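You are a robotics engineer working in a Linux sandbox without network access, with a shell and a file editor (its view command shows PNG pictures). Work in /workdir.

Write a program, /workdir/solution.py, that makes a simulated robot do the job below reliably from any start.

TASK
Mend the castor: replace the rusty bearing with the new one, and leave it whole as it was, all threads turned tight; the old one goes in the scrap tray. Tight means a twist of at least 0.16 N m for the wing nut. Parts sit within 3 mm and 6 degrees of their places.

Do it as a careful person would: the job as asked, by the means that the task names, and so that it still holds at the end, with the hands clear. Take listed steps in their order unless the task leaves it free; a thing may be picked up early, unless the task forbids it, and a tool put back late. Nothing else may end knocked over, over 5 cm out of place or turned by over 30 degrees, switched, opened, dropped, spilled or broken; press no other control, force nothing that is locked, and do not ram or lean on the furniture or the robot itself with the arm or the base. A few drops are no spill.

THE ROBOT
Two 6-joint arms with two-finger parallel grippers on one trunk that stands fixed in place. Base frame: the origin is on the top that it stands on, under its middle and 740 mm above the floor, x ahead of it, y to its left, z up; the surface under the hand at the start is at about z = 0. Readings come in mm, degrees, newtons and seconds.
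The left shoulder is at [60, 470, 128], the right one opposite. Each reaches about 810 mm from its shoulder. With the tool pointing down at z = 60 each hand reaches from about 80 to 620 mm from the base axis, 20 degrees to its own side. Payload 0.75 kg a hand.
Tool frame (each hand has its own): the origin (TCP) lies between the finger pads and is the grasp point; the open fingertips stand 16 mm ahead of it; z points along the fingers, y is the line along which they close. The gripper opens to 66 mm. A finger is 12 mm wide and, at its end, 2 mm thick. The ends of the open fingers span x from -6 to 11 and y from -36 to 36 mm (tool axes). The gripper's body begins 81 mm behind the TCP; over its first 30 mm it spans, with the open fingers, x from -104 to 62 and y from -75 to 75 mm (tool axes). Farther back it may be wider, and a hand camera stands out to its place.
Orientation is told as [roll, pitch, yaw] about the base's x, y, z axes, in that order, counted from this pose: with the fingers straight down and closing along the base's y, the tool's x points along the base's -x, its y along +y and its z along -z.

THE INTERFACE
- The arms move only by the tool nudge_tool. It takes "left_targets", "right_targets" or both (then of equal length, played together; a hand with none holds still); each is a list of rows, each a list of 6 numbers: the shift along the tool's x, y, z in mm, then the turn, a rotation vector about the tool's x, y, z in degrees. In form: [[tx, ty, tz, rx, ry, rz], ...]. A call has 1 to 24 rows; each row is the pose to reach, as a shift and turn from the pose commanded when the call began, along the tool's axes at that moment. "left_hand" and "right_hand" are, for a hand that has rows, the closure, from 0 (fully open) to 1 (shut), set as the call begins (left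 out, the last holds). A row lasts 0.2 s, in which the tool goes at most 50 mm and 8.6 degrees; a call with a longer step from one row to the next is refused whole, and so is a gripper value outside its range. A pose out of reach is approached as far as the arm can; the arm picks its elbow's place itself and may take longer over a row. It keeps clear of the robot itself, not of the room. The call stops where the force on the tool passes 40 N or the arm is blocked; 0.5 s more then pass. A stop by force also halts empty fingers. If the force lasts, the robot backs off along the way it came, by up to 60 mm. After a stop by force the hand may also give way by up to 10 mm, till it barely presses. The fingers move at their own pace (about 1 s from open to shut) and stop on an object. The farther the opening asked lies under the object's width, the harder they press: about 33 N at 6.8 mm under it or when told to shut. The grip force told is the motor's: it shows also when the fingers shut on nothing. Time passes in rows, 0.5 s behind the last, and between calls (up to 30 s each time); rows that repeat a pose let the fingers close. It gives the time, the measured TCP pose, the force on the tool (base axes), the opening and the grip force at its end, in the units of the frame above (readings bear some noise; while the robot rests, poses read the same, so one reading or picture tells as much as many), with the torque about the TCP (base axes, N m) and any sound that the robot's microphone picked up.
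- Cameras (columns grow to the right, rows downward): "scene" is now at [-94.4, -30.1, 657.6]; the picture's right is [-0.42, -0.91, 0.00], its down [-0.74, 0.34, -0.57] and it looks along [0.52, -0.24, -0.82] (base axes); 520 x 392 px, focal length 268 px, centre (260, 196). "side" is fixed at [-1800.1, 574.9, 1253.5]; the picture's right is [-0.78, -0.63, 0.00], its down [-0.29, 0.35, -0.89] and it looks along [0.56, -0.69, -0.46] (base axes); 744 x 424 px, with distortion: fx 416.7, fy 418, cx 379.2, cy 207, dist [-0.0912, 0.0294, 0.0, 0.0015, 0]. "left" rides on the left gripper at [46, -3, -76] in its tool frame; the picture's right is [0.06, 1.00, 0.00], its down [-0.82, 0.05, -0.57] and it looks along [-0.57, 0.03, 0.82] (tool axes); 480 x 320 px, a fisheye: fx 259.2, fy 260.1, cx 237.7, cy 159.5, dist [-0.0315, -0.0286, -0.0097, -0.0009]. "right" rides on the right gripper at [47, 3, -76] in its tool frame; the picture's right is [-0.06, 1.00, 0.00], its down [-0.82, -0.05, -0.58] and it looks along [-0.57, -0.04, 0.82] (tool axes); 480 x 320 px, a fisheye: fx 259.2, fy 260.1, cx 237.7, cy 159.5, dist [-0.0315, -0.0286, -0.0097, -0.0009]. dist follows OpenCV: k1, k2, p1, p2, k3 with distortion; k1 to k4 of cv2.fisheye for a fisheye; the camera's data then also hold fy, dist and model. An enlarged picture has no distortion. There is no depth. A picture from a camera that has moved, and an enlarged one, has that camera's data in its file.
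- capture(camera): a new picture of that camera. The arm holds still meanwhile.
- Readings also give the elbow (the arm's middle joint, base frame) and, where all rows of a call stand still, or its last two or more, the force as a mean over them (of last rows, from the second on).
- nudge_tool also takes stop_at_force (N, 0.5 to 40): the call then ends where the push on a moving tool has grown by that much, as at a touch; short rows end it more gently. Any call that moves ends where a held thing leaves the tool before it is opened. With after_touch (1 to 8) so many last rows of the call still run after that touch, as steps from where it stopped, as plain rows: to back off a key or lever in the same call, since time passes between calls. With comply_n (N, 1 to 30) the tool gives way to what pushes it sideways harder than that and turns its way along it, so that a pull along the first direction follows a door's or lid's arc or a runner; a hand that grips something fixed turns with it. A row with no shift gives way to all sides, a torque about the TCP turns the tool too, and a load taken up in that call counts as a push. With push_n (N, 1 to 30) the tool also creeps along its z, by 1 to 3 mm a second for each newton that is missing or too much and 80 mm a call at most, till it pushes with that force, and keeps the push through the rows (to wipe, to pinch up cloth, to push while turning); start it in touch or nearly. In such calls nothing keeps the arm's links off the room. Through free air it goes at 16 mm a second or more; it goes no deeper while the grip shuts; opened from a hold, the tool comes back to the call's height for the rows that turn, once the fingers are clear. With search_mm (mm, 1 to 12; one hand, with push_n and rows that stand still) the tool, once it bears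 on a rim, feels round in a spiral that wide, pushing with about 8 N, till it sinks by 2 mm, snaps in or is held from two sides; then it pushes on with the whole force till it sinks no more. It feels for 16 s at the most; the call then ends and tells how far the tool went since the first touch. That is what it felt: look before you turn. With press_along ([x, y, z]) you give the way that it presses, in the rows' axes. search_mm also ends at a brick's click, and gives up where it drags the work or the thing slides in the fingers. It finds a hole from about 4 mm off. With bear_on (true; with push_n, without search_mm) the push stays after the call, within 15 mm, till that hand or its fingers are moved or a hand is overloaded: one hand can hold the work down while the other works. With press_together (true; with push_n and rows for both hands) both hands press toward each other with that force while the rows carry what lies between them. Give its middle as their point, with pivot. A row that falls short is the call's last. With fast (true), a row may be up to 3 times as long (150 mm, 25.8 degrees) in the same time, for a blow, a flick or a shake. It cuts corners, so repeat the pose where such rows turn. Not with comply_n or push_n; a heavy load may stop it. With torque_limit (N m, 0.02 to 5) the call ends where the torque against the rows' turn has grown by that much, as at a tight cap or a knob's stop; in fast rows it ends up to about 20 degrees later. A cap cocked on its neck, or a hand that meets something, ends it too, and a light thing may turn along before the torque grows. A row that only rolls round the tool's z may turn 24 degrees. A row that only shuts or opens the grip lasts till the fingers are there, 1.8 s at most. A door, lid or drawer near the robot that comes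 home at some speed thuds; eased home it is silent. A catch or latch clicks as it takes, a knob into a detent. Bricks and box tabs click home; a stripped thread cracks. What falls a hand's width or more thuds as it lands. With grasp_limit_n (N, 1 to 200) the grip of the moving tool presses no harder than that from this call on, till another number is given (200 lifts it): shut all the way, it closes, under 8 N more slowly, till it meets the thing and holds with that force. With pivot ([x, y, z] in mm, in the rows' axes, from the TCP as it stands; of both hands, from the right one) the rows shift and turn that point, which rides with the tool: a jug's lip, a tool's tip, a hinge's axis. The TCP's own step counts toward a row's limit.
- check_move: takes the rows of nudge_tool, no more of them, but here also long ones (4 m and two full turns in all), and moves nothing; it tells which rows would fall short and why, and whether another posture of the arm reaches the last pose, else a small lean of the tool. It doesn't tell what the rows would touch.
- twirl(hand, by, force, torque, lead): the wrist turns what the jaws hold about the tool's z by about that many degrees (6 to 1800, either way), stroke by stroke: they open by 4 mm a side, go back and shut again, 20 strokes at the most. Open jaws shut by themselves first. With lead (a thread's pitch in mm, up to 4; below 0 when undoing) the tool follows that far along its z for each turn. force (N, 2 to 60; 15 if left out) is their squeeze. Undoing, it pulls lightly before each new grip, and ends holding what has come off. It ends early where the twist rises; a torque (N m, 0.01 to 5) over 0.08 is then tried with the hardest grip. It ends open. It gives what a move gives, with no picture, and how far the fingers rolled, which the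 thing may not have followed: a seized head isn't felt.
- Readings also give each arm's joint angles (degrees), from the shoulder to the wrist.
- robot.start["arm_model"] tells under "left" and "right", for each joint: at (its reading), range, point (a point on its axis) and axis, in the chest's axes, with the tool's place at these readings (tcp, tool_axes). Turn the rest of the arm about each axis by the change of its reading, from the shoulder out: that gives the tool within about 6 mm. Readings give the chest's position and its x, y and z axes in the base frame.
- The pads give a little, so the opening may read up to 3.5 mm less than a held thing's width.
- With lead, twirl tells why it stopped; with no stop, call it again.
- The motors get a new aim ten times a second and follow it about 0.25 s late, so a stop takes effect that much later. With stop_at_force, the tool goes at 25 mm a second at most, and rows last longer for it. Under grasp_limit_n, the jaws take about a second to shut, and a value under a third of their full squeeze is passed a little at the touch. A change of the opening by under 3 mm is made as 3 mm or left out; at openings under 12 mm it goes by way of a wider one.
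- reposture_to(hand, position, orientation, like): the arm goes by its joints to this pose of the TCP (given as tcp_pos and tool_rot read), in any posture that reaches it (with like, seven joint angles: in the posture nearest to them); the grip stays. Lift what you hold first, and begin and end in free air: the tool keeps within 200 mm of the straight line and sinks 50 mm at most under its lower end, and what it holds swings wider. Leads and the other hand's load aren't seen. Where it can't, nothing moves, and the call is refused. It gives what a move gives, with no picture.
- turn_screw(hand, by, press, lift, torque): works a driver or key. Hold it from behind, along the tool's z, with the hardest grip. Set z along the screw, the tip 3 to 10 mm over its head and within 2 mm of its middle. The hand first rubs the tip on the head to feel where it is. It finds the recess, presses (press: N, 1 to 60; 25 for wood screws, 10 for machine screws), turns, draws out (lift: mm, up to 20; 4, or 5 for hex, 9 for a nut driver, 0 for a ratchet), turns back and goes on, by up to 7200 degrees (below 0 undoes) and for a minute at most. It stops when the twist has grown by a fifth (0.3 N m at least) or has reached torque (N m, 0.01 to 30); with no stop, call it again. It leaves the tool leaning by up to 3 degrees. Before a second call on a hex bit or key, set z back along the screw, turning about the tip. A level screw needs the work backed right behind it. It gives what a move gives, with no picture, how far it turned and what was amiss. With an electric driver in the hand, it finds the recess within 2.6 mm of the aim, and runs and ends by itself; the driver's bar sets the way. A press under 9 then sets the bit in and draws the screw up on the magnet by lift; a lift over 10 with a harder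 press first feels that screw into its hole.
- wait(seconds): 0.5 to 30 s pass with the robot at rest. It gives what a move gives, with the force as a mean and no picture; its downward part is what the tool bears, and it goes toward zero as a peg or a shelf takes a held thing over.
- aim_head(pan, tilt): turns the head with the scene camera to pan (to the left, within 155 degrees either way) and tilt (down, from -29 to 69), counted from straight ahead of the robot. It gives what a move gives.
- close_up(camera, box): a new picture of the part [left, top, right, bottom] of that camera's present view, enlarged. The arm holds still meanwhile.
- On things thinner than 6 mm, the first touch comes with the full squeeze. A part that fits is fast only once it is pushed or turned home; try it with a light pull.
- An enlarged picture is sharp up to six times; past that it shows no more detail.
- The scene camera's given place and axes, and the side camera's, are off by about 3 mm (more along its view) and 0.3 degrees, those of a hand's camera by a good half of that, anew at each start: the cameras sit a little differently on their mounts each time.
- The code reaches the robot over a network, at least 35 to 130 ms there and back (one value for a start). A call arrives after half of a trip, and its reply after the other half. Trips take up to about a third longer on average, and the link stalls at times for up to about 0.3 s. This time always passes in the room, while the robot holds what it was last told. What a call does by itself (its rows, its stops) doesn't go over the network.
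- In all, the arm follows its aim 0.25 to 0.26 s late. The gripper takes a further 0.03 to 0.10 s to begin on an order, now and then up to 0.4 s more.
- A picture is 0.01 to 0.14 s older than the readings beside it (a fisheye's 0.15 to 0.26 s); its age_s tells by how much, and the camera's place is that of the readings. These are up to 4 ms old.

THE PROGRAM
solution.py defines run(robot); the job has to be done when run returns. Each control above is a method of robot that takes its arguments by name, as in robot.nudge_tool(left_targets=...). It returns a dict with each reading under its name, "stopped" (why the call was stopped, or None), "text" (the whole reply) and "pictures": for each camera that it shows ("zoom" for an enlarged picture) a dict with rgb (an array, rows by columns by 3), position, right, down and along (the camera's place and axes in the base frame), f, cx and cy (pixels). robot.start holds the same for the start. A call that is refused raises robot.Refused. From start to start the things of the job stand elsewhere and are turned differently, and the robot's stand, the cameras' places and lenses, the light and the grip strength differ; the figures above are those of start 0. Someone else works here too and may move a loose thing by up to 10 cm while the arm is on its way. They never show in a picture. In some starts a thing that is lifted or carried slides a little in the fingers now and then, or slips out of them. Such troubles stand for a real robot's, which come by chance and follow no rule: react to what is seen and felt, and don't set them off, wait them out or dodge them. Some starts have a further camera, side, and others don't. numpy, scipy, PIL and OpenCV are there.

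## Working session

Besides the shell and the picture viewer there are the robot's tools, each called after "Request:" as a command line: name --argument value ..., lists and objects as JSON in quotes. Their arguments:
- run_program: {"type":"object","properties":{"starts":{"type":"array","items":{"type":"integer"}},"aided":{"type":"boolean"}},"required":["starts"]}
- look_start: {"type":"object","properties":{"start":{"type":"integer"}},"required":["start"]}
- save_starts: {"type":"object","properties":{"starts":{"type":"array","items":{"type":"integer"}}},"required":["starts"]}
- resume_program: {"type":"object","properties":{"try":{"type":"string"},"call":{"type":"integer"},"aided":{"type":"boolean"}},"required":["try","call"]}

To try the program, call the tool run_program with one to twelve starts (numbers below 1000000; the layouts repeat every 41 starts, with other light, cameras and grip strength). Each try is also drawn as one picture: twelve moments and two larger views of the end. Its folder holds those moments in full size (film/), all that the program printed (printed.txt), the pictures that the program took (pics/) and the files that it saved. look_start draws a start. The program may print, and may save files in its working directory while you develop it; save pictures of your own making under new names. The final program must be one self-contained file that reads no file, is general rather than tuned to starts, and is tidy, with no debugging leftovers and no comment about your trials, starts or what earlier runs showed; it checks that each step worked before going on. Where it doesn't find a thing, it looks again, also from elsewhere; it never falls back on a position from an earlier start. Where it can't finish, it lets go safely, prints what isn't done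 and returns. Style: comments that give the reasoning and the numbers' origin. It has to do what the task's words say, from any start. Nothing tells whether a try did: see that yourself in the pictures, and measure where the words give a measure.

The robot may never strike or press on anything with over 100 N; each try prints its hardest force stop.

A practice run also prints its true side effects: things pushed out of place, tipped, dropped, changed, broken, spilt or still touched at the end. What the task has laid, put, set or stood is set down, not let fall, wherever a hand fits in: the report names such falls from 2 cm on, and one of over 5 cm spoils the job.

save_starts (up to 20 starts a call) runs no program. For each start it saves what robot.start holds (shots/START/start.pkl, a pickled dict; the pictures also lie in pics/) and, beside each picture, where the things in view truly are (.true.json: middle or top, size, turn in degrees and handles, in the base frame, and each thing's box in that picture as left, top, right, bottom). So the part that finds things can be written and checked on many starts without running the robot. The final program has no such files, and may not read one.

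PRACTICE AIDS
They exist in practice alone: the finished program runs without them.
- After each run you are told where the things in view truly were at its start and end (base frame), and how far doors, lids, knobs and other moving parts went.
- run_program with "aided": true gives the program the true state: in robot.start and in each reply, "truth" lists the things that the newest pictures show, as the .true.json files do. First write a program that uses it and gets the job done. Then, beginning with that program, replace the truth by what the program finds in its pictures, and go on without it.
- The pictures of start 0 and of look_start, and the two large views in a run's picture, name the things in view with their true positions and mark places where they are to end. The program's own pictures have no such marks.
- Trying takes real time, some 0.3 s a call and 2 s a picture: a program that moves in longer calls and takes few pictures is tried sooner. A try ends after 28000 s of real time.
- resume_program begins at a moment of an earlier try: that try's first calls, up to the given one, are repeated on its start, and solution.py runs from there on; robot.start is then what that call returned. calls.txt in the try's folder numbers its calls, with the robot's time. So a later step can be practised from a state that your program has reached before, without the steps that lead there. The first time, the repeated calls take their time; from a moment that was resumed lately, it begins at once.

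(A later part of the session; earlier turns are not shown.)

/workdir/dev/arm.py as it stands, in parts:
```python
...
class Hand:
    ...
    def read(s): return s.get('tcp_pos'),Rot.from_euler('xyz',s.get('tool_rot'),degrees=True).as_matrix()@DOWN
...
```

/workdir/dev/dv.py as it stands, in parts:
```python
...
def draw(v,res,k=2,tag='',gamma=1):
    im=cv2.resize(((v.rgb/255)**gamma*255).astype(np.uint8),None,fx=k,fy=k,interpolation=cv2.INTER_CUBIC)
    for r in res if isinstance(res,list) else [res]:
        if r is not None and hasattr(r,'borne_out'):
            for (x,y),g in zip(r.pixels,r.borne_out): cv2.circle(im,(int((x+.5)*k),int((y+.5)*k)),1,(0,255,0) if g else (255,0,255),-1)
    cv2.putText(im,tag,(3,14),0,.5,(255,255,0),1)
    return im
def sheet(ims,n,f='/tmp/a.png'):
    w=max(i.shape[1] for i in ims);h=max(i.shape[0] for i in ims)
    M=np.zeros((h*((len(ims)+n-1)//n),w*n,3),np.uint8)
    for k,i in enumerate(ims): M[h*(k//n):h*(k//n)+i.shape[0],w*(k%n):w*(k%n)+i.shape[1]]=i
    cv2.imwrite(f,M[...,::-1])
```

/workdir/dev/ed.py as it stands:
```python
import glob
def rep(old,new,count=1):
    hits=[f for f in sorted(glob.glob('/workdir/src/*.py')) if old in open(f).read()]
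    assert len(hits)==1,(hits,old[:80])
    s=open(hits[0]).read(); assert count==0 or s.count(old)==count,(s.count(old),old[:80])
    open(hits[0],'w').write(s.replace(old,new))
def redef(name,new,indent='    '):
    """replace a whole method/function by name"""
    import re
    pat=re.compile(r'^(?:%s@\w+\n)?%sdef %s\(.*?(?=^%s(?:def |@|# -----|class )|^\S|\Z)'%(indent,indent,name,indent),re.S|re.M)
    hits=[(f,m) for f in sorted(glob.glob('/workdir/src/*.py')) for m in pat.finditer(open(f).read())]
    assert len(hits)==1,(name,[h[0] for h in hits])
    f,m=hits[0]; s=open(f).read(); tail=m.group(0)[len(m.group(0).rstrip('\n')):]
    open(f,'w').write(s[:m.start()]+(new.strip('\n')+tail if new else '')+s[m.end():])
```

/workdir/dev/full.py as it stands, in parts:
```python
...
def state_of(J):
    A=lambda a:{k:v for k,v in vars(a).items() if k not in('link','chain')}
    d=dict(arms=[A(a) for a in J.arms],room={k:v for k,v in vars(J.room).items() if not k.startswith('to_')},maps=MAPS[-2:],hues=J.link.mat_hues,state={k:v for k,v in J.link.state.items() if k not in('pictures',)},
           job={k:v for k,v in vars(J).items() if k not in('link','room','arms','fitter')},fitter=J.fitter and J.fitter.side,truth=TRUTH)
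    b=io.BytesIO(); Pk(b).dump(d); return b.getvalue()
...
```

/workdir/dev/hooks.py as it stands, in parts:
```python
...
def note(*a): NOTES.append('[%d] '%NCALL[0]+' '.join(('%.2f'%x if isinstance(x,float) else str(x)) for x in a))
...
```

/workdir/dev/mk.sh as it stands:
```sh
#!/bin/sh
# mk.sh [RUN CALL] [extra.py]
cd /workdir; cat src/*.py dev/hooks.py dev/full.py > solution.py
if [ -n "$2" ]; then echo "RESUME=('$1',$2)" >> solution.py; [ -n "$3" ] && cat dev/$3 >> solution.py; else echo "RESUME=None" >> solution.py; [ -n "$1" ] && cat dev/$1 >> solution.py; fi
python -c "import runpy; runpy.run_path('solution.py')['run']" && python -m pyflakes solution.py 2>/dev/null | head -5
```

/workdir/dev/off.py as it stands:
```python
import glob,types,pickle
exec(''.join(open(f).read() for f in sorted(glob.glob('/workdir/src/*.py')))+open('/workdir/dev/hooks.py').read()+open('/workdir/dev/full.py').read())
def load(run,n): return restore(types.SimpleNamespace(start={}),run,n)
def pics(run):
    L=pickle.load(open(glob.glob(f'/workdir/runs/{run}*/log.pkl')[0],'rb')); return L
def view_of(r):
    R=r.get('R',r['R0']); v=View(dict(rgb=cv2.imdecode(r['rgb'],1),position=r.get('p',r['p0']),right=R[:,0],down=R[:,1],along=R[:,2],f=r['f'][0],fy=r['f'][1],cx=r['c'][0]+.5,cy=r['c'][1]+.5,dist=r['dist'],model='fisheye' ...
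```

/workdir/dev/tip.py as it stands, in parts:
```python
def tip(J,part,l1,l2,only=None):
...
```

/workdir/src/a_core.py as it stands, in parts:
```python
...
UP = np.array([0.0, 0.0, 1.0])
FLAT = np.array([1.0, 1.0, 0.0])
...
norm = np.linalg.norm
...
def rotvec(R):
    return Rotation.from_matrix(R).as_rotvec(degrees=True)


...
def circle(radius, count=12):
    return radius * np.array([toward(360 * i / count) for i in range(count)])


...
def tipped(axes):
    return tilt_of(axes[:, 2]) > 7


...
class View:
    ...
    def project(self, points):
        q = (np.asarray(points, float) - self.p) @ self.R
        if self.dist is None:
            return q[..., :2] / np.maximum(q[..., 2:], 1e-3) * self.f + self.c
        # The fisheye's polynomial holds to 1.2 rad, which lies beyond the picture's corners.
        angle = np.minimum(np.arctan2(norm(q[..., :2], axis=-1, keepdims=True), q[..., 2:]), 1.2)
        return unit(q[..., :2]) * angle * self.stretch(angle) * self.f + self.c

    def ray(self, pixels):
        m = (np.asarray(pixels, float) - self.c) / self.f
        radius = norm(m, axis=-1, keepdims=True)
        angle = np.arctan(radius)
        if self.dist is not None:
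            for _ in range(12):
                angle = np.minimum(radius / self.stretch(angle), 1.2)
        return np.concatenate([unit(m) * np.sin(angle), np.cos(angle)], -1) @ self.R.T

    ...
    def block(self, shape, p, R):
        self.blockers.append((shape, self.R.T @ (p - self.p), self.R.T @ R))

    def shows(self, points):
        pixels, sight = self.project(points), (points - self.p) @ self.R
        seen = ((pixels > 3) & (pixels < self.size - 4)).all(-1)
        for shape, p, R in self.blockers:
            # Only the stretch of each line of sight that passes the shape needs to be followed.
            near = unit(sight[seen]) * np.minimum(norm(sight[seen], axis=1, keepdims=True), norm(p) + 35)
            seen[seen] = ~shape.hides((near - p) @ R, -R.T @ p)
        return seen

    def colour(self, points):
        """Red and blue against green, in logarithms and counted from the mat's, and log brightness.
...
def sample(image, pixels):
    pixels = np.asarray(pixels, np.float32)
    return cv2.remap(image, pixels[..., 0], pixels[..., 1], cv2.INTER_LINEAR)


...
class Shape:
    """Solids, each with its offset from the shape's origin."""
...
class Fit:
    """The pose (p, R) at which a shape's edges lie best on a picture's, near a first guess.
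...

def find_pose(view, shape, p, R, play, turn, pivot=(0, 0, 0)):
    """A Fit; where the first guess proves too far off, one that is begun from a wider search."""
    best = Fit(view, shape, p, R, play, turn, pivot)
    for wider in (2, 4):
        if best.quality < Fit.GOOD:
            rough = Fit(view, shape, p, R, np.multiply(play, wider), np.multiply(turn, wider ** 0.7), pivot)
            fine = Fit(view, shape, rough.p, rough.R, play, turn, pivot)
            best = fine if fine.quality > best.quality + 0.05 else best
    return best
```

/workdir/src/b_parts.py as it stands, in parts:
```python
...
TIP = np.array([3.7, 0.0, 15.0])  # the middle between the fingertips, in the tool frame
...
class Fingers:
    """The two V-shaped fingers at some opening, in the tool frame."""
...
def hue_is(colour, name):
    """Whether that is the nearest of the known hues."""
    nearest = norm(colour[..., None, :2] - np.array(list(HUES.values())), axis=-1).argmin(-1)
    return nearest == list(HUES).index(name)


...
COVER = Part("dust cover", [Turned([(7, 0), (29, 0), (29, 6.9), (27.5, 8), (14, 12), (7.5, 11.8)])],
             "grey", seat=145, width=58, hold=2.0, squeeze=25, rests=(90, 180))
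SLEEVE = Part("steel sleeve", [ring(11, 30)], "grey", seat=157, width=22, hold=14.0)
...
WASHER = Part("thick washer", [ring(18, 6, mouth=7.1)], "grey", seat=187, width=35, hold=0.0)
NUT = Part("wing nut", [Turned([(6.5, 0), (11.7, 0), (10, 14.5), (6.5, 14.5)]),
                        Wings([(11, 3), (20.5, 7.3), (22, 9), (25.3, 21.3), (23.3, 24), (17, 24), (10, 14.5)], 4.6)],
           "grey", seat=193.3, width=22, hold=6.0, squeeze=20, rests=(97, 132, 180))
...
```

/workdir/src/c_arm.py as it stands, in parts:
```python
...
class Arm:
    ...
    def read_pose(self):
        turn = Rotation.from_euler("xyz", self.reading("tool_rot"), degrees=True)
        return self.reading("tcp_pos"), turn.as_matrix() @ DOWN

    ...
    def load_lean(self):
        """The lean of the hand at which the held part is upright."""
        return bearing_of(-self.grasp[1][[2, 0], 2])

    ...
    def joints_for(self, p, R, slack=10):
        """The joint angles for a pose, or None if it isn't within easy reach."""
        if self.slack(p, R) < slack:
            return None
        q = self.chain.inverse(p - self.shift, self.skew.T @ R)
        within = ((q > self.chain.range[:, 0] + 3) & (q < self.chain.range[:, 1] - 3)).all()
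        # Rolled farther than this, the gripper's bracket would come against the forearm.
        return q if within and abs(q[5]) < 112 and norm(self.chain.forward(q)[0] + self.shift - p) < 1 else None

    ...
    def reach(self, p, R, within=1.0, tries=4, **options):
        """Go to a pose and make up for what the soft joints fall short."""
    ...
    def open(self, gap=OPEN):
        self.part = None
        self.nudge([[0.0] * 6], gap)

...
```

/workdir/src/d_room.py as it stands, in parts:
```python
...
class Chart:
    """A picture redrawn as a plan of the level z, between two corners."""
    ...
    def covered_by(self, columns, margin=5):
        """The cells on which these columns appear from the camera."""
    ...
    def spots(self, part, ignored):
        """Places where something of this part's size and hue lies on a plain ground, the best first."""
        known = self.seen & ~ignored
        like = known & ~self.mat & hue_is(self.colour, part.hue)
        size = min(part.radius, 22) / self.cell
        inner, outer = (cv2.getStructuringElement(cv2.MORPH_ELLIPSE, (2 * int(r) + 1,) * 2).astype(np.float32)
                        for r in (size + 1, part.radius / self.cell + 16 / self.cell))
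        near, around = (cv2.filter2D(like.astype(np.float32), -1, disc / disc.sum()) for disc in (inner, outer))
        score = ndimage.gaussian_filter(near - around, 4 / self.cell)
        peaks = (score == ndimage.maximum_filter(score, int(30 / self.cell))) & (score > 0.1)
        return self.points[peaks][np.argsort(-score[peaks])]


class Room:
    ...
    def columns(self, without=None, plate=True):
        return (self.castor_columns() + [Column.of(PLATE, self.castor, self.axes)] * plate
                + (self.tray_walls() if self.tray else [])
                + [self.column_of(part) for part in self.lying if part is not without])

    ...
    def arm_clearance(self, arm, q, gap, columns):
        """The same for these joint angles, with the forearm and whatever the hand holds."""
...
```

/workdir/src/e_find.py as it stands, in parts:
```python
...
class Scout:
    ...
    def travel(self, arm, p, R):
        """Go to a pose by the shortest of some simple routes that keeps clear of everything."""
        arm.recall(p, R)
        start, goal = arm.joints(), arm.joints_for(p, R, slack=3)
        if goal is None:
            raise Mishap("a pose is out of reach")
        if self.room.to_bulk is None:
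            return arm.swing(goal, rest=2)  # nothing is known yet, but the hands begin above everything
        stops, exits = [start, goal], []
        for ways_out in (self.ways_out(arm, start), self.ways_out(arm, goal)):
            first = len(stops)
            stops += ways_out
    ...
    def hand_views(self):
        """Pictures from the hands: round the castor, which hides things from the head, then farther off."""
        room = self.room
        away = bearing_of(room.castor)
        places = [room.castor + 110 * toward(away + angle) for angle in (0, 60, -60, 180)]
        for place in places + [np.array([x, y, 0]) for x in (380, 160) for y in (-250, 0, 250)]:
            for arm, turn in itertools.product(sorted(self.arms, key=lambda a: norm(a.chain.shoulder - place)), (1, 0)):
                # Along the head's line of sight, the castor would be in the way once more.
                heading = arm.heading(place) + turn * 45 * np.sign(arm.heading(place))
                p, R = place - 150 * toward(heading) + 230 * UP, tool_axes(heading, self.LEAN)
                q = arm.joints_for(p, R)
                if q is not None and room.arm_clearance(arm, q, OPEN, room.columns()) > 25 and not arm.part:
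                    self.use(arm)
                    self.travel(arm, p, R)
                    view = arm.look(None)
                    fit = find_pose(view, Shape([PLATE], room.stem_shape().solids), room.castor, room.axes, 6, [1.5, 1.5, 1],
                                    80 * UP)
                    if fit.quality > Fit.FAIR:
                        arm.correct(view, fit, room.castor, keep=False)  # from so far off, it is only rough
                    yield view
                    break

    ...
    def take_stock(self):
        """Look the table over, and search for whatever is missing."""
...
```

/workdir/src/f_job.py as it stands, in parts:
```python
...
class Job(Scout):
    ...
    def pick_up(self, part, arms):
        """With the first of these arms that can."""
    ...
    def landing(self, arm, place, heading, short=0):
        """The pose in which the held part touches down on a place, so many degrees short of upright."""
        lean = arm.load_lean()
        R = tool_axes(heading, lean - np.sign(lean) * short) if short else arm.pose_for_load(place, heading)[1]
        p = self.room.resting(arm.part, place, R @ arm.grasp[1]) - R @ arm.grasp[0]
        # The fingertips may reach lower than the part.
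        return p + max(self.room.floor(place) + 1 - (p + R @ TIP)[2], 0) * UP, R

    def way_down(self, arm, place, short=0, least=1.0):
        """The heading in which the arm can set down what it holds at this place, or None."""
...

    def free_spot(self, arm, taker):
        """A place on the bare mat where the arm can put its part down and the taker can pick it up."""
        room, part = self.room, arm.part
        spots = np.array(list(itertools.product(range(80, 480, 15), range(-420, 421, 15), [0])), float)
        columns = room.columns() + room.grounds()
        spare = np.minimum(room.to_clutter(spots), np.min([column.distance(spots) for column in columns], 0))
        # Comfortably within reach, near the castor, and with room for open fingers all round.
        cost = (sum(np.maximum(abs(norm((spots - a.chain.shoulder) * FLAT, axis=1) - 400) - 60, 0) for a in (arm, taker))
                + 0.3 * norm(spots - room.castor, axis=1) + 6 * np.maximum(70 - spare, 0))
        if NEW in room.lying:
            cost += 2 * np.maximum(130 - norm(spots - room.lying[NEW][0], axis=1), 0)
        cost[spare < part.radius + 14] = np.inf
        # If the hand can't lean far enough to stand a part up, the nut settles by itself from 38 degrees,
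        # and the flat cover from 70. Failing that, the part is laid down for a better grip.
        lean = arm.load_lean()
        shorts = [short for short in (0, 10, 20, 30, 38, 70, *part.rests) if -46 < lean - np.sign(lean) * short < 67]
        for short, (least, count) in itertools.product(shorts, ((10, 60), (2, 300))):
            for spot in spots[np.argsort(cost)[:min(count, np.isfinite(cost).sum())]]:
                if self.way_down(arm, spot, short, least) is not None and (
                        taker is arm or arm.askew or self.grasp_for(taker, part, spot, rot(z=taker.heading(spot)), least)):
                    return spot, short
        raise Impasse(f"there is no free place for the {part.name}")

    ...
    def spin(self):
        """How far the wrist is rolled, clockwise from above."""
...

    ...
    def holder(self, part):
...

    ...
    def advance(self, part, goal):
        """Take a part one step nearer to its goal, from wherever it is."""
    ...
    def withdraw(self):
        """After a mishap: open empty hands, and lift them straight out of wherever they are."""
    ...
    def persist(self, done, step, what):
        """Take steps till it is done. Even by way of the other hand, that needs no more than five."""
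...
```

View /tmp/a.png

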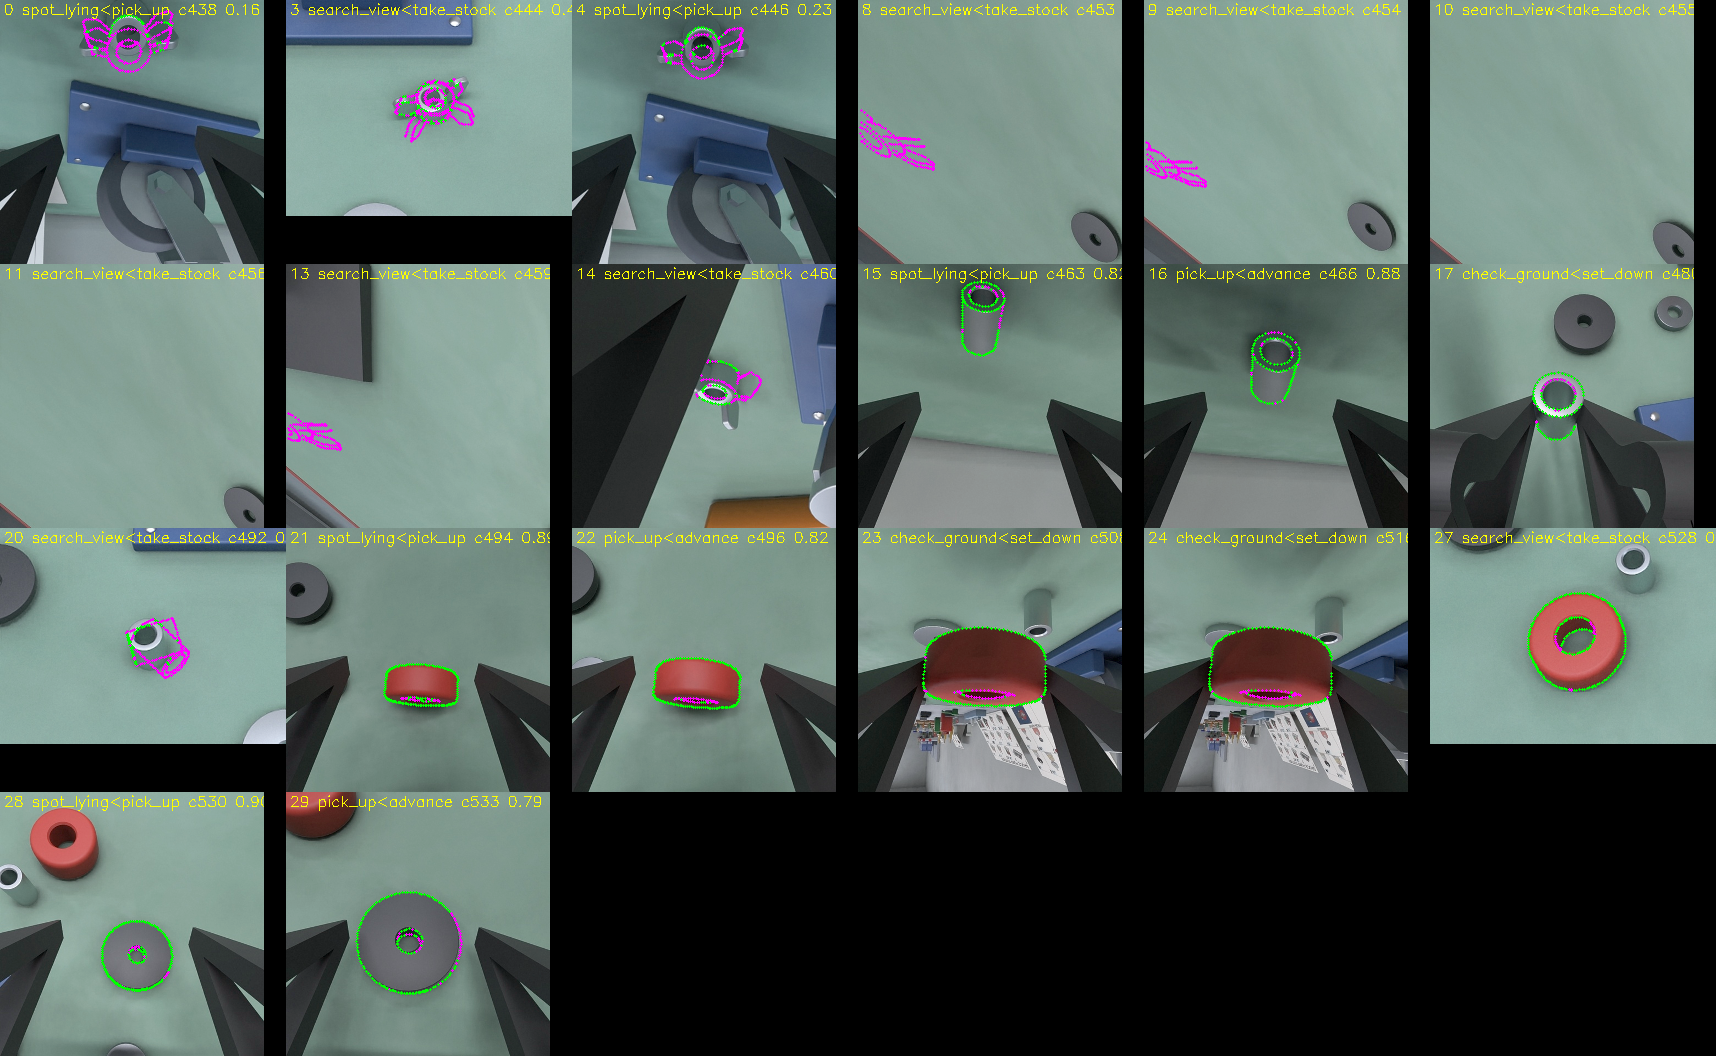

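```bash
cd /workdir; cat > /tmp/f.py <<'E'
exec(open('/workdir/dev/off.py').read()); J=load('056',444); L=pics('056'); room=J.room
import sys; sys.path.insert(0,'/workdir/dev'); from dv import draw,sheet
ims=[]
print(room.lying[NUT],[(e[0],e[2],rotvec(e[3])) for e in J.arms[1].errors])
for i in (0,4):
    v=view_of(L[i]); place,axes=room.lying[NUT]
    f=Fit(v,NUT.shape,place,axes,0,0); ims.append(draw(v,[f],1.2,'guess',.75))
    best=max((Fit(v,NUT.shape,place+d,axes,[4,4,4],[2,2,6],NUT.middle) for d in itertools.product((-20,-10,0,10,20),(-20,-10,0,10,20),(-10,0,10))),key=lambda f:f.quality)
    print(best.quality,best.p,best.moved); ims.append(draw(v,[best],1.2,'best',.75))
for i in (1,5):
    v=view_of(L[i]); c=Chart(v,(150,-120),(350,80),14); 
    like=~c.mat&hue_is(c.colour,'grey'); print(c.spots(NUT,~c.seen), like.sum())
    im=sample(v.rgb,v.project(c.points)); im2=im.copy(); im2[like]=(255,0,0); ims.append(draw(types.SimpleNamespace(rgb=cv2.resize(np.vstack([im,im2]),None,fx=3,fy=3,interpolation=0)),[],1.2,'',.75))
sheet(ims,3)
E
python /tmp/f.py
```

```text
(array([246.45, -16.75,   0.  ]), array([[-0.36, -0.93, -0.  ],
       [ 0.93, -0.36,  0.  ],
       [-0.  , -0.  ,  1.  ]])) [(array([217.6, -65.3,  73.5]), array([-11.19, -11.58,   0.11]), array([0.79, 2.07, 0.  ])), (array([214.11, -61.48,  31.91]), array([-10.73, -11.43,  -0.1 ]), array([ 0.47,  2.17, -0.01])), (array([ 288.15, -211.05,   84.81]), array([-6.24, -1.17,  4.03]), array([ 2.03, -0.76,  0.04]))]
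0.785766691122524 [235.04 -18.71   3.81] [-1.56  7.91  3.81  0.61 -0.71  1.48]
0.7336545079146595 [237.63 -20.67   1.37] [-9.13  5.91  1.36  0.81 -1.46  1.23]
[[150.   17.5  14. ]] 244
[[150.   17.5  14. ]] 264
```

View /tmp/a.png

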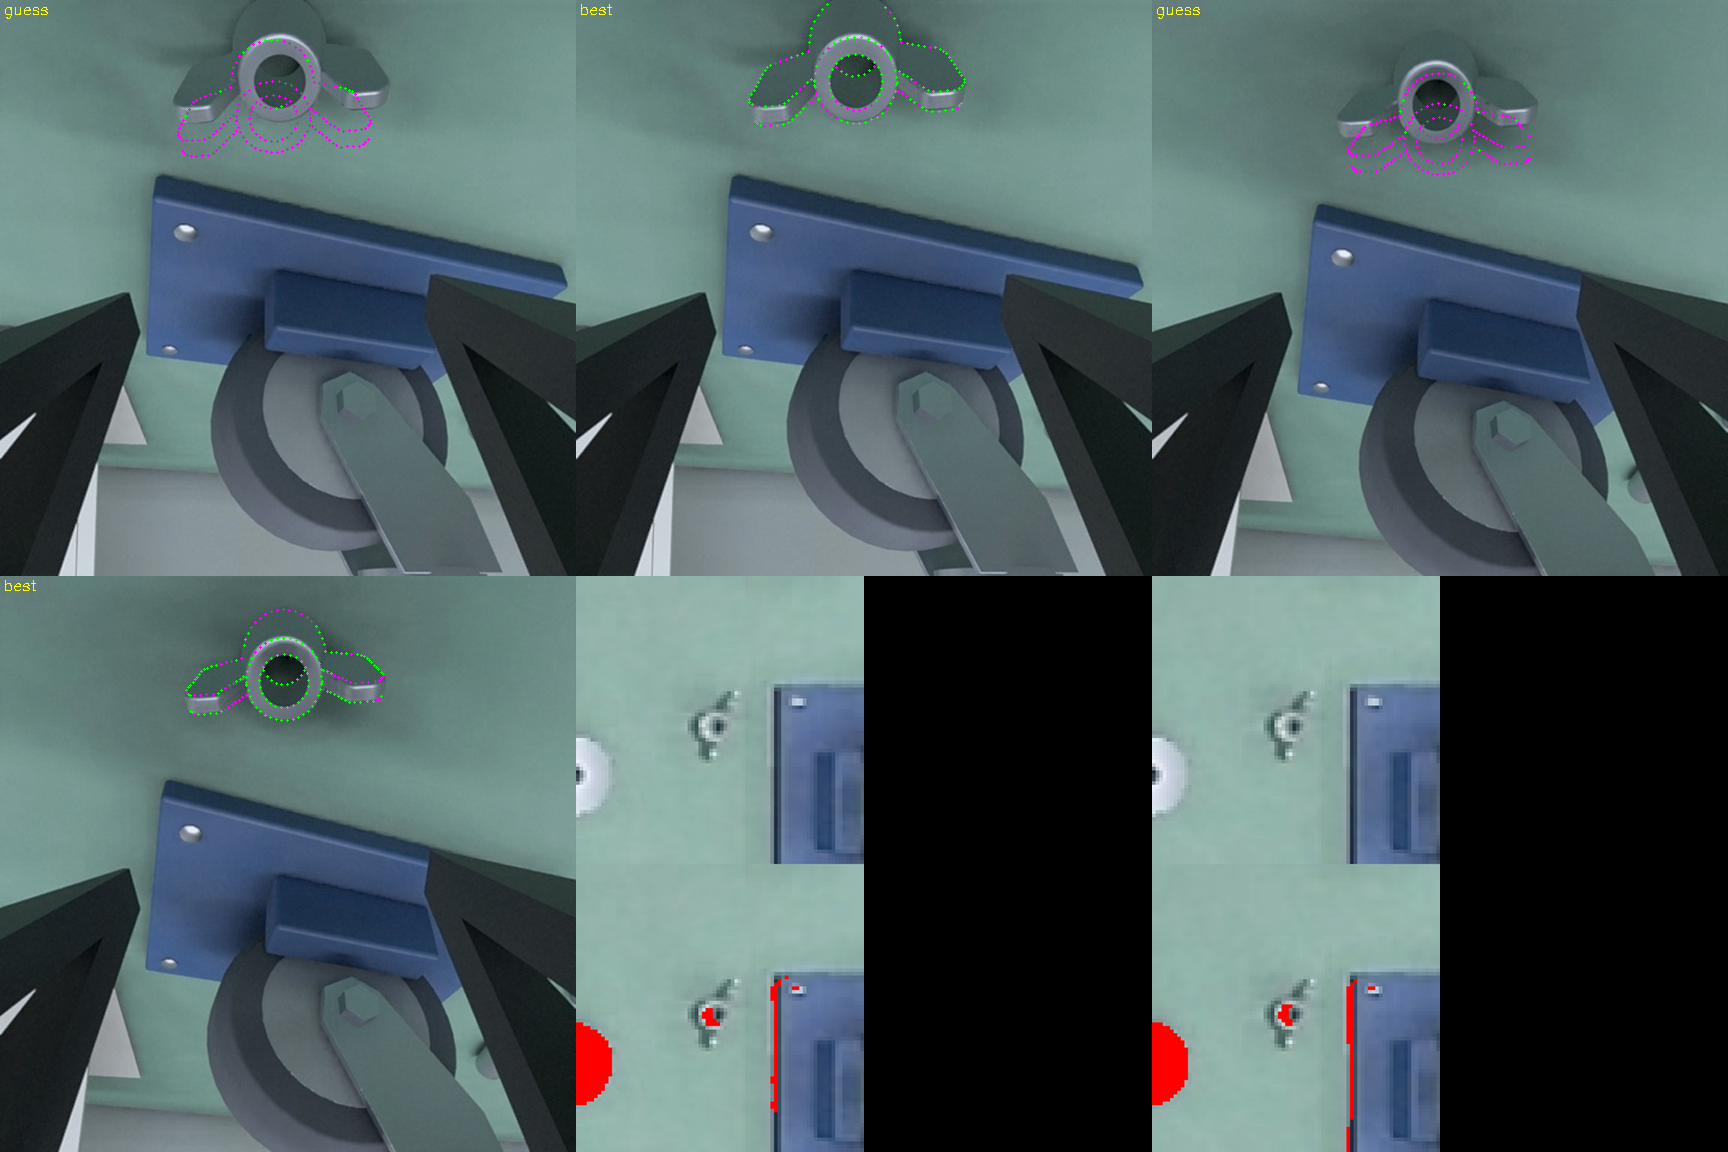

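```bash
cd /workdir; cat > /tmp/e.py <<'E'
from ed import *
redef('find_pose','''def find_pose(view, shape, p, R, play, turn, pivot=(0, 0, 0)):
    """A Fit; where the first guess proves too far off, one from a wider search or from guesses round it."""
    best = Fit(view, shape, p, R, play, turn, pivot)
    tries = [(p, wider, Fit.GOOD) for wider in (2, 4)]
    tries += [(p + view.R @ aside * play, 1.5, Fit.FAIR + 0.04) for aside in np.vstack([circle(3, 6), circle(6, 12)])]
    for start, wider, enough in tries:
        if best.quality < enough:
            rough = Fit(view, shape, start, R, np.multiply(play, wider), np.multiply(turn, wider ** 0.7), pivot)
            fine = Fit(view, shape, rough.p, rough.R, play, turn, pivot)
            best = fine if fine.quality > best.quality + 0.05 else best
    return best
''',indent='')
rep('''        for shape, p, R in self.blockers:
            # Only''','''        if self.dist is not None:
            seen &= norm((pixels - self.c) / self.f, axis=-1) < 0.96  # the fisheye's corners are black
        for shape, p, R in self.blockers:
            # Only''')
rep('''        like = known & ~self.mat & hue_is(self.colour, part.hue)
''','''        like = ~self.mat & hue_is(self.colour, part.hue)
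        if part.hue == "grey":
            # Steel that mirrors the mat is still darker or brighter than the mat round it.
            brightness = self.colour[..., 2]
            like |= self.mat & (abs(brightness - ndimage.median_filter(brightness, int(45 / self.cell))) > 0.12)
        like &= known
''')
rep('''                    q = arm.joints_for(p, R)
                    if q is not None and room.arm_clearance(arm, q, gap, columns) > least - 20 * bool(arm.part):
                        best = total, (p, R, gap)
''','''                    q, high = (arm.joints_for(p + rise * UP, R) for rise in (0, self.HOVER + 10))
                    # Where the wrist is straight, the slightest turn makes the forearm spin.
                    if (q is not None and high is not None and min(np.sign(q[4]) * np.array([q[4], high[4]])) > 8
                            and room.arm_clearance(arm, q, gap, columns) > least - 20 * bool(arm.part)):
                        best = total, (p, R, gap)
''')
E
cd dev; PYTHONPATH=. python /tmp/e.py; cd ..; cat > /tmp/f.py <<'E'
exec(open('/workdir/dev/off.py').read()); J=load('056',444); L=pics('056'); room=J.room
for i in (0,4):
    v=view_of(L[i]); place,axes=room.lying[NUT]; t=time.time()
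    f=find_pose(v,NUT.shape,place,axes,4,[2,2,6],NUT.middle); print(f.quality,f.p,time.time()-t)
lying=dict(room.lying)
for i,r in enumerate(L):
    if r['tag'].split('<')[0] in('head_views','hand_views'):
        v=view_of(r); 
        if r['camera']!='scene':
            arm=J.arms[r['camera']=='right']; J.link.state.update(r['st']); p,R=arm.read_pose(); v.block(Shape([Fingers(66)]),v.p+ (p-r['p0']),R)
        for part in (NUT,SLEEVE,WASHER):
            room.lying={k:x for k,x in lying.items() if k is not part}; t=time.time()
            chart = Chart(v, room.LOW, room.HIGH, part.height / 2 + 2)
            grazing = norm((chart.points - v.p) * FLAT, axis=2) > 1.6 * v.p[2]
            spots = chart.spots(part, grazing | chart.covered_by(room.columns(plate=False), 3))
            print(i,r['camera'],part.name,r['truth'][part.name]['centre'][:2],[tuple(s[:2].astype(int).tolist()) for s in spots[room.to_bulk(spots)>10][:6]],'%.1f'%(time.time()-t))
J=load('056',539); arm=J.holder(COVER); t=time.time(); print(arm.load_lean()); s,short=J.free_spot(arm,arm); h=J.way_down(arm,s,short); p,R=J.landing(arm,s,h,short); print(time.time()-t,s,short,h,p+R@TIP,arm.joints_for(p,R),arm.joints_for(p+70*UP,R))
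E
python /tmp/f.py
```

```text
0.7681584739545122 [235.2 -18.7   3.3] 0.41683244705200195
0.6503785271851342 [238.3 -20.5  -0.1] 0.1808156967163086
1 scene wing nut [248.0, -16.0] [(242, -17)] 0.3
1 scene steel sleeve [452.0, 213.0] [(432, 205), (237, 190), (212, -210)] 0.3
1 scene thick washer [357.0, 215.0] [(352, 212)] 0.3
5 scene wing nut [248.0, -16.0] [(240, -17)] 0.3
5 scene steel sleeve [452.0, 213.0] [(432, 205), (240, 187), (290, 110), (285, -27)] 0.3
5 scene thick washer [357.0, 215.0] [(352, 212)] 0.3
7 left wing nut [248.0, -16.0] [(617, 2), (425, -50), (565, -32), (300, 230), (577, 72), (585, 50)] 1.0
7 left steel sleeve [452.0, 213.0] [(450, 222), (617, 5), (302, 232), (577, 62), (570, -20), (417, -40)] 0.5
7 left thick washer [357.0, 215.0] [(360, 222), (617, -5), (582, 60), (300, 230)] 0.5
12 left wing nut [248.0, -16.0] [(537, -12), (260, 252), (407, -55), (437, 237), (407, -25), (345, 242)] 0.6
12 left steel sleeve [452.0, 213.0] [(345, 247), (437, 237), (507, 170), (272, 255), (597, 0), (245, 27)] 0.9
12 left thick washer [357.0, 215.0] [(345, 235), (545, -20), (595, 2), (437, 235), (510, 155), (255, 250)] 0.6
18 scene wing nut [248.0, -16.0] [(212, 105), (242, -17)] 0.3
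18 scene steel sleeve [452.0, 213.0] [(210, 102), (237, 190), (287, 105)] 0.3
18 scene thick washer [357.0, 215.0] [(352, 212), (217, 107)] 0.3
25 scene wing nut [248.0, -16.0] [(207, 112), (240, -17)] 0.3
25 scene steel sleeve [452.0, 213.0] [(212, 105), (190, 165), (237, 190), (152, 110), (162, 170), (287, -27)] 0.3
25 scene thick washer [357.0, 215.0] [(352, 212), (212, 112)] 0.3
135.66735486800803
5.787390470504761 [440. 225.   0.] 90 -17.82201607623425 [439.5 224.   27.1] [ 43.3  13.4 125.7  84.  -21.3 -68.4] [  43.3    3.8  121.6  116.8  -23.9 -103.8]
```

```bash
cd /workdir; cat > /tmp/e.py <<'E'
from ed import *
rep('''                    if (q is not None and high is not None and min(np.sign(q[4]) * np.array([q[4], high[4]])) > 8
''','''                    if (q is not None and high is not None and min(abs(q[4]), abs(high[4])) > 8 and abs(q - high).max() < 25
''')
rep('38, 70, *part.rests','38, 74, *part.rests')
rep('the flat cover from 70','the flat cover from 74')
E
cd dev; PYTHONPATH=. python /tmp/e.py; cd ..; cat > /tmp/f.py <<'E'
exec(open('/workdir/dev/off.py').read())
J=load('056',539); arm=J.holder(COVER); t=time.time(); print(arm.load_lean()); s,short=J.free_spot(arm,arm); h=J.way_down(arm,s,short); p,R=J.landing(arm,s,h,short); print(time.time()-t,s,short,h,p+R@TIP,arm.joints_for(p,R),arm.joints_for(p+70*UP,R))
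E
python /tmp/f.py; cat dev/tip.py > dev/tip2.py; cat >> dev/tip2.py <<'E'
def main(J):
    def up(p):
        J.persist(lambda: p in J.room.lying and not tipped(J.room.lying[p][1]), lambda: J.advance(p,J.CASTOR),p.name)
    up(COVER)
    for a in [(NUT,30,-44),(NUT,15,-23)]:
        try: tip(J,*a)
        except Mishap as m: print(a[0].name,m); J.withdraw(); J.take_stock()
    up(NUT); del J.steps[0]
    CK[NCALL[0]]=state_of(J); note('== STEP end')
E
dev/mk.sh 056 539 tip2.py
```

```text
135.66735486800803
1.0283112525939941 [440. 225.   0.] 74 -32.82201607623425 [439.7 223.9  27.6] [ 36.2  15.6 136.6   9.1 -34.5  -9.9] [ 36.2   2.7 134.3  15.4 -19.6 -17. ]
```

Request:
resume_program --try "056_start31" --call 539 --aided true

```text
start 31: the program ran to its end; ended at 945 s after 32 calls; force stops 0; side effects: castor nut is still touched; picture: runs/057_start31/film.png
truly, at the start (base frame, mm): new bearing middle [436.0, 76.0, 5.0], turned 11.0 degrees; top race middle [350.0, 70.0, 141.0], turned -90.0 degrees; dust cover middle [350.0, 70.0, 151.0], turned -90.0 degrees; steel sleeve middle [350.0, 70.0, 172.0], turned -90.0 degrees; red bumper middle [350.0, 70.0, 168.0], turned -90.0 degrees; thick washer middle [350.0, 70.0, 190.0], turned -90.0 degrees; wing nut middle [350.0, 70.0, 206.0], turned -90.0 degrees; rusty bearing middle [350.0, 70.0, 133.0], turned -90.0 degrees; castor scrap top [290.0, -212.0, 4.0], turned 103.0 degrees; letter o tile middle [320.0, 515.0, 29.0], turned -90.0 degrees; rupee tile middle [235.0, 515.0, 29.0], turned -90.0 degrees; figure nine tile middle [320.0, 585.0, 29.0], turned -90.0 degrees; letter y tile middle [235.0, 585.0, 29.0], turned -90.0 degrees; figure one tile middle [405.0, 585.0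, 29.0], turned -90.0 degrees; tile stand middle [320.0, 585.0, 8.0], turned -90.0 degrees; letter i tile middle [320.0, 655.0, 29.0], turned -90.0 degrees
truly, at the end (base frame, mm): new bearing middle [436.0, 76.0, 5.0], turned 11.0 degrees; top race middle [151.0, 19.0, 4.0], turned -145.0 degrees; dust cover middle [435.0, 241.0, 6.0], turned 41.0 degrees; steel sleeve middle [219.0, 107.0, 15.0], turned 57.0 degrees; red bumper middle [171.0, 140.0, 11.0], turned -116.0 degrees; thick washer middle [357.0, 215.0, 3.0], turned -74.0 degrees; wing nut middle [239.0, -377.0, 295.0], turned -61.0 degrees; rusty bearing middle [293.0, -213.0, 9.0], turned -143.0 degrees; castor scrap top [290.0, -212.0, 4.0], turned 103.0 degrees; rupee tile middle [235.0, 515.0, 29.0], turned -90.0 degrees; letter o tile middle [320.0, 515.0, 29.0], turned -90.0 degrees; scrap tray middle [290.0, -212.0, 14.0], turned 103.0 degrees; letter y tile middle [235.0, 585.0, 29.0], turned -90.0 degrees; figure nine tile middle [320.0, 585.0, 29.0], turned -90.0 degrees; leaflet middle [529.0, -262.0, 133.0], turned -82.0 degrees; tile stand middle [320.0, 585.0, 8.0], turned -90.0 degrees
wing nut a pose is out of reach
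Traceback (most recent call last):
  File "solution.py", line 1960, in run
    main(J)
    ~~~~^^^
  File "solution.py", line 1990, in main
    try: tip(J,*a)
         ~~~^^^^^^
  File "solution.py", line 1977, in tip
    try: J.pick_up(part,sorted(J.arms,key=lambda a:norm(a.chain.shoulder-room.lying[part][0])))
                        ~~~~~~^^^^^^^^^^^^^^^^^^^^^^^^^^^^^^^^^^^^^^^^^^^^^^^^^^^^^^^^^^^^^^^^
  File "solution.py", line 1977, in <lambda>
    try: J.pick_up(part,sorted(J.arms,key=lambda a:norm(a.chain.shoulder-room.lying[part][0])))
                                                                         ~~~~~~~~~~^^^^^^
KeyError: <<run_path>.Part object at 0x7f0d357d7f00>
left [('dust cover', 'up')] calls 571 pics 8 real 49 cpu 4
```

```bash
cd /workdir; grep -vE "colour|trim|find_tray" runs/057_start31/notes.txt | cut -c1-200
```

```text
[539] == STEP dust cover held -> on the castor t 888 cpu 0
[540]     l swing<travel 22 tip [318.6 166.1 122.2] F [ 8. -5.  0.] Tz -0.02 gap 57.10 j7 -32 
[541]     l swing<travel 17 tip [358.  239.8 167.3] F [ 7. -5.  1.] Tz 0.01 gap 57.10 j7 -77 
[542]     l swing<travel 12 tip [437.3 223.1  93.3] F [-6.  2.  3.] Tz -0.05 gap 57.10 j7 -18 
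[543]   fit 0 check_load<check_ground dust cover q 0.84 moved [ 2.5 -2.3 -0.4 -0.3  0.7  2.3] p [435.2 224.9  93.2] tilt 75.2 TRUE [455.0, 227.0, 96.0] 57.00 56.00 76
[544]     l line<reach 6 tip [438.4 225.7  38.9] F [-1. -2.  3.] Tz -0.02 gap 57.10 j7 -10 
[545]     l press<set_down 8 tip [440.3 224.4  26.1] F [-3.  0.  9.] Tz 0.01 gap 57.10 j7 -9 3
[546]     l open<set_down 1 tip [439.1 226.   20.6] F [ 0. -0.  2.] Tz -0.10 gap 66.00 j7 -9 
[547]     l line<set_down 8 tip [438.6 227.2  79.8] F [ 0.  1. -7.] Tz 0.05 gap 66.00 j7 -14 
[548]     l open<set_down 1 tip [438.7 227.1  80.1] F [ 0.  2. -7.] Tz 0.04 gap 66.00 j7 -14 
[549]     l swing<travel 23 tip [238.1 378.3 304.3] F [-0.  1. -5.] Tz -0.14 gap 66.00 j7 3 
[553]   fit 3 identify<search_view dust cover q 0.84 moved [ 5.7  2.2 -2.7 -0.1 -0.2  0. ] p [434.8 240.5  -2.7] tilt 0.2 TRUE [435.0, 241.0, 6.0] 0.00 41.00 0
[553]   fit 3 identify<search_view dust cover q 0.85 moved [ 0.6  0.3 -0.8  0.  -0.1  0. ] p [435.4 240.8  -3.5] tilt 0.3 TRUE [435.0, 241.0, 6.0] 0.00 41.00 0
[553]   fit 3 identify<search_view dust cover q 0.58 moved [ 2.8 -0.5  0.4 -1.5  3.2 -5.6] p [408.  226.8  29.7] tilt 93.6 TRUE [435.0, 241.0, 6.0] 0.00 41.00 0
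[553]   fit 3 identify<search_view dust cover q 0.55 moved [-0.8 -2.  -0.8 -1.5  3.4 -6. ] p [415.3 230.2  27.8] tilt 86.2 TRUE [435.0, 241.0, 6.0] 0.00 41.00 0
[553]   fit 3 identify<search_view dust cover q 0.58 moved [ 0.1  0.  -0.2 -0.2  0.3  0.1] p [408.1 226.8  29.6] tilt 94.0 TRUE [435.0, 241.0, 6.0] 0.00 41.00 0
[553]   fit 3 identify<search_view dust cover q 0.66 moved [ 2.3  0.5 -3.4 -0.6  0.3  0. ] p [431.4 238.8   8.6] tilt 179.4 TRUE [435.0, 241.0, 6.0] 0.00 41.00 0
[553]   fit 3 identify<search_view dust cover q 0.71 moved [ 0.8  0.4 -1.   0.  -0.1  0. ] p [432.2 239.2   7.6] tilt 179.4 TRUE [435.0, 241.0, 6.0] 0.00 41.00 0
[553] == TIP wing nut 30 -44
[554]     r swing<travel 22 tip [249.8 -18.1  80.1] F [ -2. -10.   0.] Tz 0.01 gap 64.70 j7 74 
[555]     r swing<travel 4 tip [243.9  -7.4  76.2] F [-1. -9. -0.] Tz -0.03 gap 64.70 j7 76 
[556]   fit 4 spot_lying<pick_up wing nut q 0.63 moved [-5.5 -8.3  0.2 -0.5  0.5  2.2] p [237.1 -18.6   0.2] tilt 0.6 yaw 111 TRUE [248.0, -16.0, 12.0] 0.00 -69.00 0
[556]   fit 4 spot_lying<pick_up wing nut q 0.72 moved [-7.6 -8.6  4.4  0.6 -1.3  3.4] p [235.3 -18.6   4.4] tilt 1.4 yaw 113 TRUE [248.0, -16.0, 12.0] 0.00 -69.00 0
[556]   fit 4 spot_lying<pick_up wing nut q 0.72 moved [-0.1 -0.   0.1  0.1 -0.1  0. ] p [235.3 -18.6   4.5] tilt 1.5 yaw 113 TRUE [248.0, -16.0, 12.0] 0.00 -69.00 0
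[556]   shift r [-1.8 -2.1 -4.6] [ 0.1  3.4 -0. ]
[557]     r line<reach 6 tip [244.3  -4.9  34.6] F [1. 2. 4.] Tz -0.06 gap 64.70 j7 84 
[559]   fit 5 pick_up<tip wing nut q 0.80 moved [-0.8  0.6 -1.  -0.1  0.5 -0.1] p [241.7  -9.6  -1. ] tilt 0.5 yaw 112 TRUE [248.0, -16.0, 12.0] 0.00 -69.00 0
[559]   shift r [-1.3 -2.7 -3.7] [ 0.1  2.9 -0. ]
[560]     r line<reach 2 tip [241.  -10.2  29.2] F [ 2. 12. -3.] Tz -0.14 gap 64.70 j7 81 
[563]     r line<reach 4 tip [246.3  -7.7  17.4] F [-0.  2.  3.] Tz -0.05 gap 64.70 j7 83 
[565]     r take<pick_up 1 tip [245.2  -9.4  15. ] F [-1.  0.  3.] Tz -0.11 gap 50.20 j7 82 
[566]     r line<pick_up 6 tip [244.8 -11.   70.5] F [-0. -0. -6.] Tz -0.03 gap 50.20 j7 75 
[566] !! MISHAP a pose is out of reach travel<set_down<tip<main
[567]     r swing<travel 22 tip [ 241.3 -377.5  304.5] F [3. 4. 4.] Tz -0.12 gap 50.20 j7 -1 
[568]     r swing<travel 3 tip [ 239.2 -379.2  302.1] F [-1. -4. -5.] Tz 0.12 gap 50.20 j7 -0 
[571] == TIP wing nut 15 -23
```

```bash
cd /workdir; cat > /tmp/e.py <<'E'
from ed import *
rep('''        """The joint angles for a pose, or None if it isn't within easy reach."""''','''        """The joint angles for a pose, or None if it leaves less slack: so many mm, or half as many degrees."""''')
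rep('''        within = ((q > self.chain.range[:, 0] + 3) & (q < self.chain.range[:, 1] - 3)).all()
        # Rolled farther than this, the gripper's bracket would come against the forearm.
        return q if within and abs(q[5]) < 112 and norm(''','''        # Rolled by more than 117 degrees, the gripper's bracket would come against the forearm.
        spare = min(*(q - self.chain.range[:, 0]), *(self.chain.range[:, 1] - q), 117 - abs(q[5]))
        return q if spare > slack / 2 and norm(''')
rep('arm.joints_for(p, R, slack=3)','arm.joints_for(p, R, slack=2)')
E
cd dev; PYTHONPATH=. python /tmp/e.py; cd ..; python - <<'E'
s=open('/workdir/dev/tip.py').read()
s=s.replace("    try: J.pick_up(","    try: J.holder(part) or J.pick_up(")
open('/workdir/dev/tip.py','w').write(s)
open('/workdir/dev/tip2.py','w').write(s+'''
def main(J):
    def up(p):
        J.persist(lambda: p in J.room.lying and not tipped(J.room.lying[p][1]), lambda: J.advance(p,J.CASTOR),p.name)
    for a in [(NUT,30,-44),(NUT,15,-23)]:
        try: tip(J,*a)
        except Mishap as m: print(a[0].name,m); J.withdraw(); J.take_stock()
    up(NUT); del J.steps[0]
    CK[NCALL[0]]=state_of(J); note('== STEP end')
''')
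E
dev/mk.sh 057 571 tip2.py
```

```text
(no output)
```

Request:
resume_program --try "057_start31" --call 571 --aided true

```text
start 31: the program ran to its end; ended at 1087 s after 62 calls; force stops 0; side effects: none; picture: runs/058_start31/film.png
truly, at the start (base frame, mm): new bearing middle [436.0, 76.0, 5.0], turned 11.0 degrees; top race middle [350.0, 70.0, 141.0], turned -90.0 degrees; dust cover middle [350.0, 70.0, 151.0], turned -90.0 degrees; steel sleeve middle [350.0, 70.0, 172.0], turned -90.0 degrees; red bumper middle [350.0, 70.0, 168.0], turned -90.0 degrees; thick washer middle [350.0, 70.0, 190.0], turned -90.0 degrees; wing nut middle [350.0, 70.0, 206.0], turned -90.0 degrees; rusty bearing middle [350.0, 70.0, 133.0], turned -90.0 degrees; castor scrap top [290.0, -212.0, 4.0], turned 103.0 degrees; letter o tile middle [320.0, 515.0, 29.0], turned -90.0 degrees; rupee tile middle [235.0, 515.0, 29.0], turned -90.0 degrees; figure nine tile middle [320.0, 585.0, 29.0], turned -90.0 degrees; letter y tile middle [235.0, 585.0, 29.0], turned -90.0 degrees; figure one tile middle [405.0, 585.0, 29.0], turned -90.0 degrees; tile stand middle [320.0, 585.0, 8.0], turned -90.0 degrees; letter i tile middle [320.0, 655.0, 29.0], turned -90.0 degrees
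truly, at the end (base frame, mm): new bearing middle [436.0, 76.0, 5.0], turned 11.0 degrees; top race middle [151.0, 19.0, 4.0], turned -145.0 degrees; dust cover middle [435.0, 241.0, 6.0], turned 41.0 degrees; steel sleeve middle [219.0, 107.0, 15.0], turned 57.0 degrees; red bumper middle [171.0, 140.0, 11.0], turned -116.0 degrees; thick washer middle [357.0, 215.0, 3.0], turned -74.0 degrees; wing nut middle [244.0, -69.0, 11.0], turned 18.0 degrees; rusty bearing middle [293.0, -213.0, 9.0], turned -143.0 degrees; castor scrap top [290.0, -212.0, 4.0], turned 103.0 degrees; scrap tray middle [290.0, -212.0, 14.0], turned 103.0 degrees; rupee tile middle [235.0, 515.0, 29.0], turned -90.0 degrees; letter o tile middle [320.0, 515.0, 29.0], turned -90.0 degrees; leaflet middle [529.0, -262.0, 133.0], turned -82.0 degrees; letter y tile middle [235.0, 585.0, 29.0], turned -90.0 degrees; figure nine tile middle [320.0, 585.0, 29.0], turned -90.0 degrees; tile stand middle [320.0, 585.0, 8.0], turned -90.0 degrees
wing nut {'name': 'wing nut', 'centre': [244.0, -69.0, 11.0], 'size': [51.0, 23.0, 24.0], 'yaw': 18.0, 'tilt': 90, 'foot_top_z': [-9.0, 30.0]} False
Traceback (most recent call last):
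  File "solution.py", line 1960, in run
    main(J)
    ~~~~^^^
  File "solution.py", line 1990, in main
    try: tip(J,*a)
         ~~~^^^^^^
  File "solution.py", line 1977, in tip
    try: J.holder(part) or J.pick_up(part,sorted(J.arms,key=lambda a:norm(a.chain.shoulder-room.lying[part][0])))
                                          ~~~~~~^^^^^^^^^^^^^^^^^^^^^^^^^^^^^^^^^^^^^^^^^^^^^^^^^^^^^^^^^^^^^^^^
  File "solution.py", line 1977, in <lambda>
    try: J.holder(part) or J.pick_up(part,sorted(J.arms,key=lambda a:norm(a.chain.shoulder-room.lying[part][0])))
                                                                                           ~~~~~~~~~~^^^^^^
KeyError: <<run_path>.Part object at 0x7fd8c897bf00>
left [('dust cover', 'up')] calls 633 pics 36 real 161 cpu 61
```

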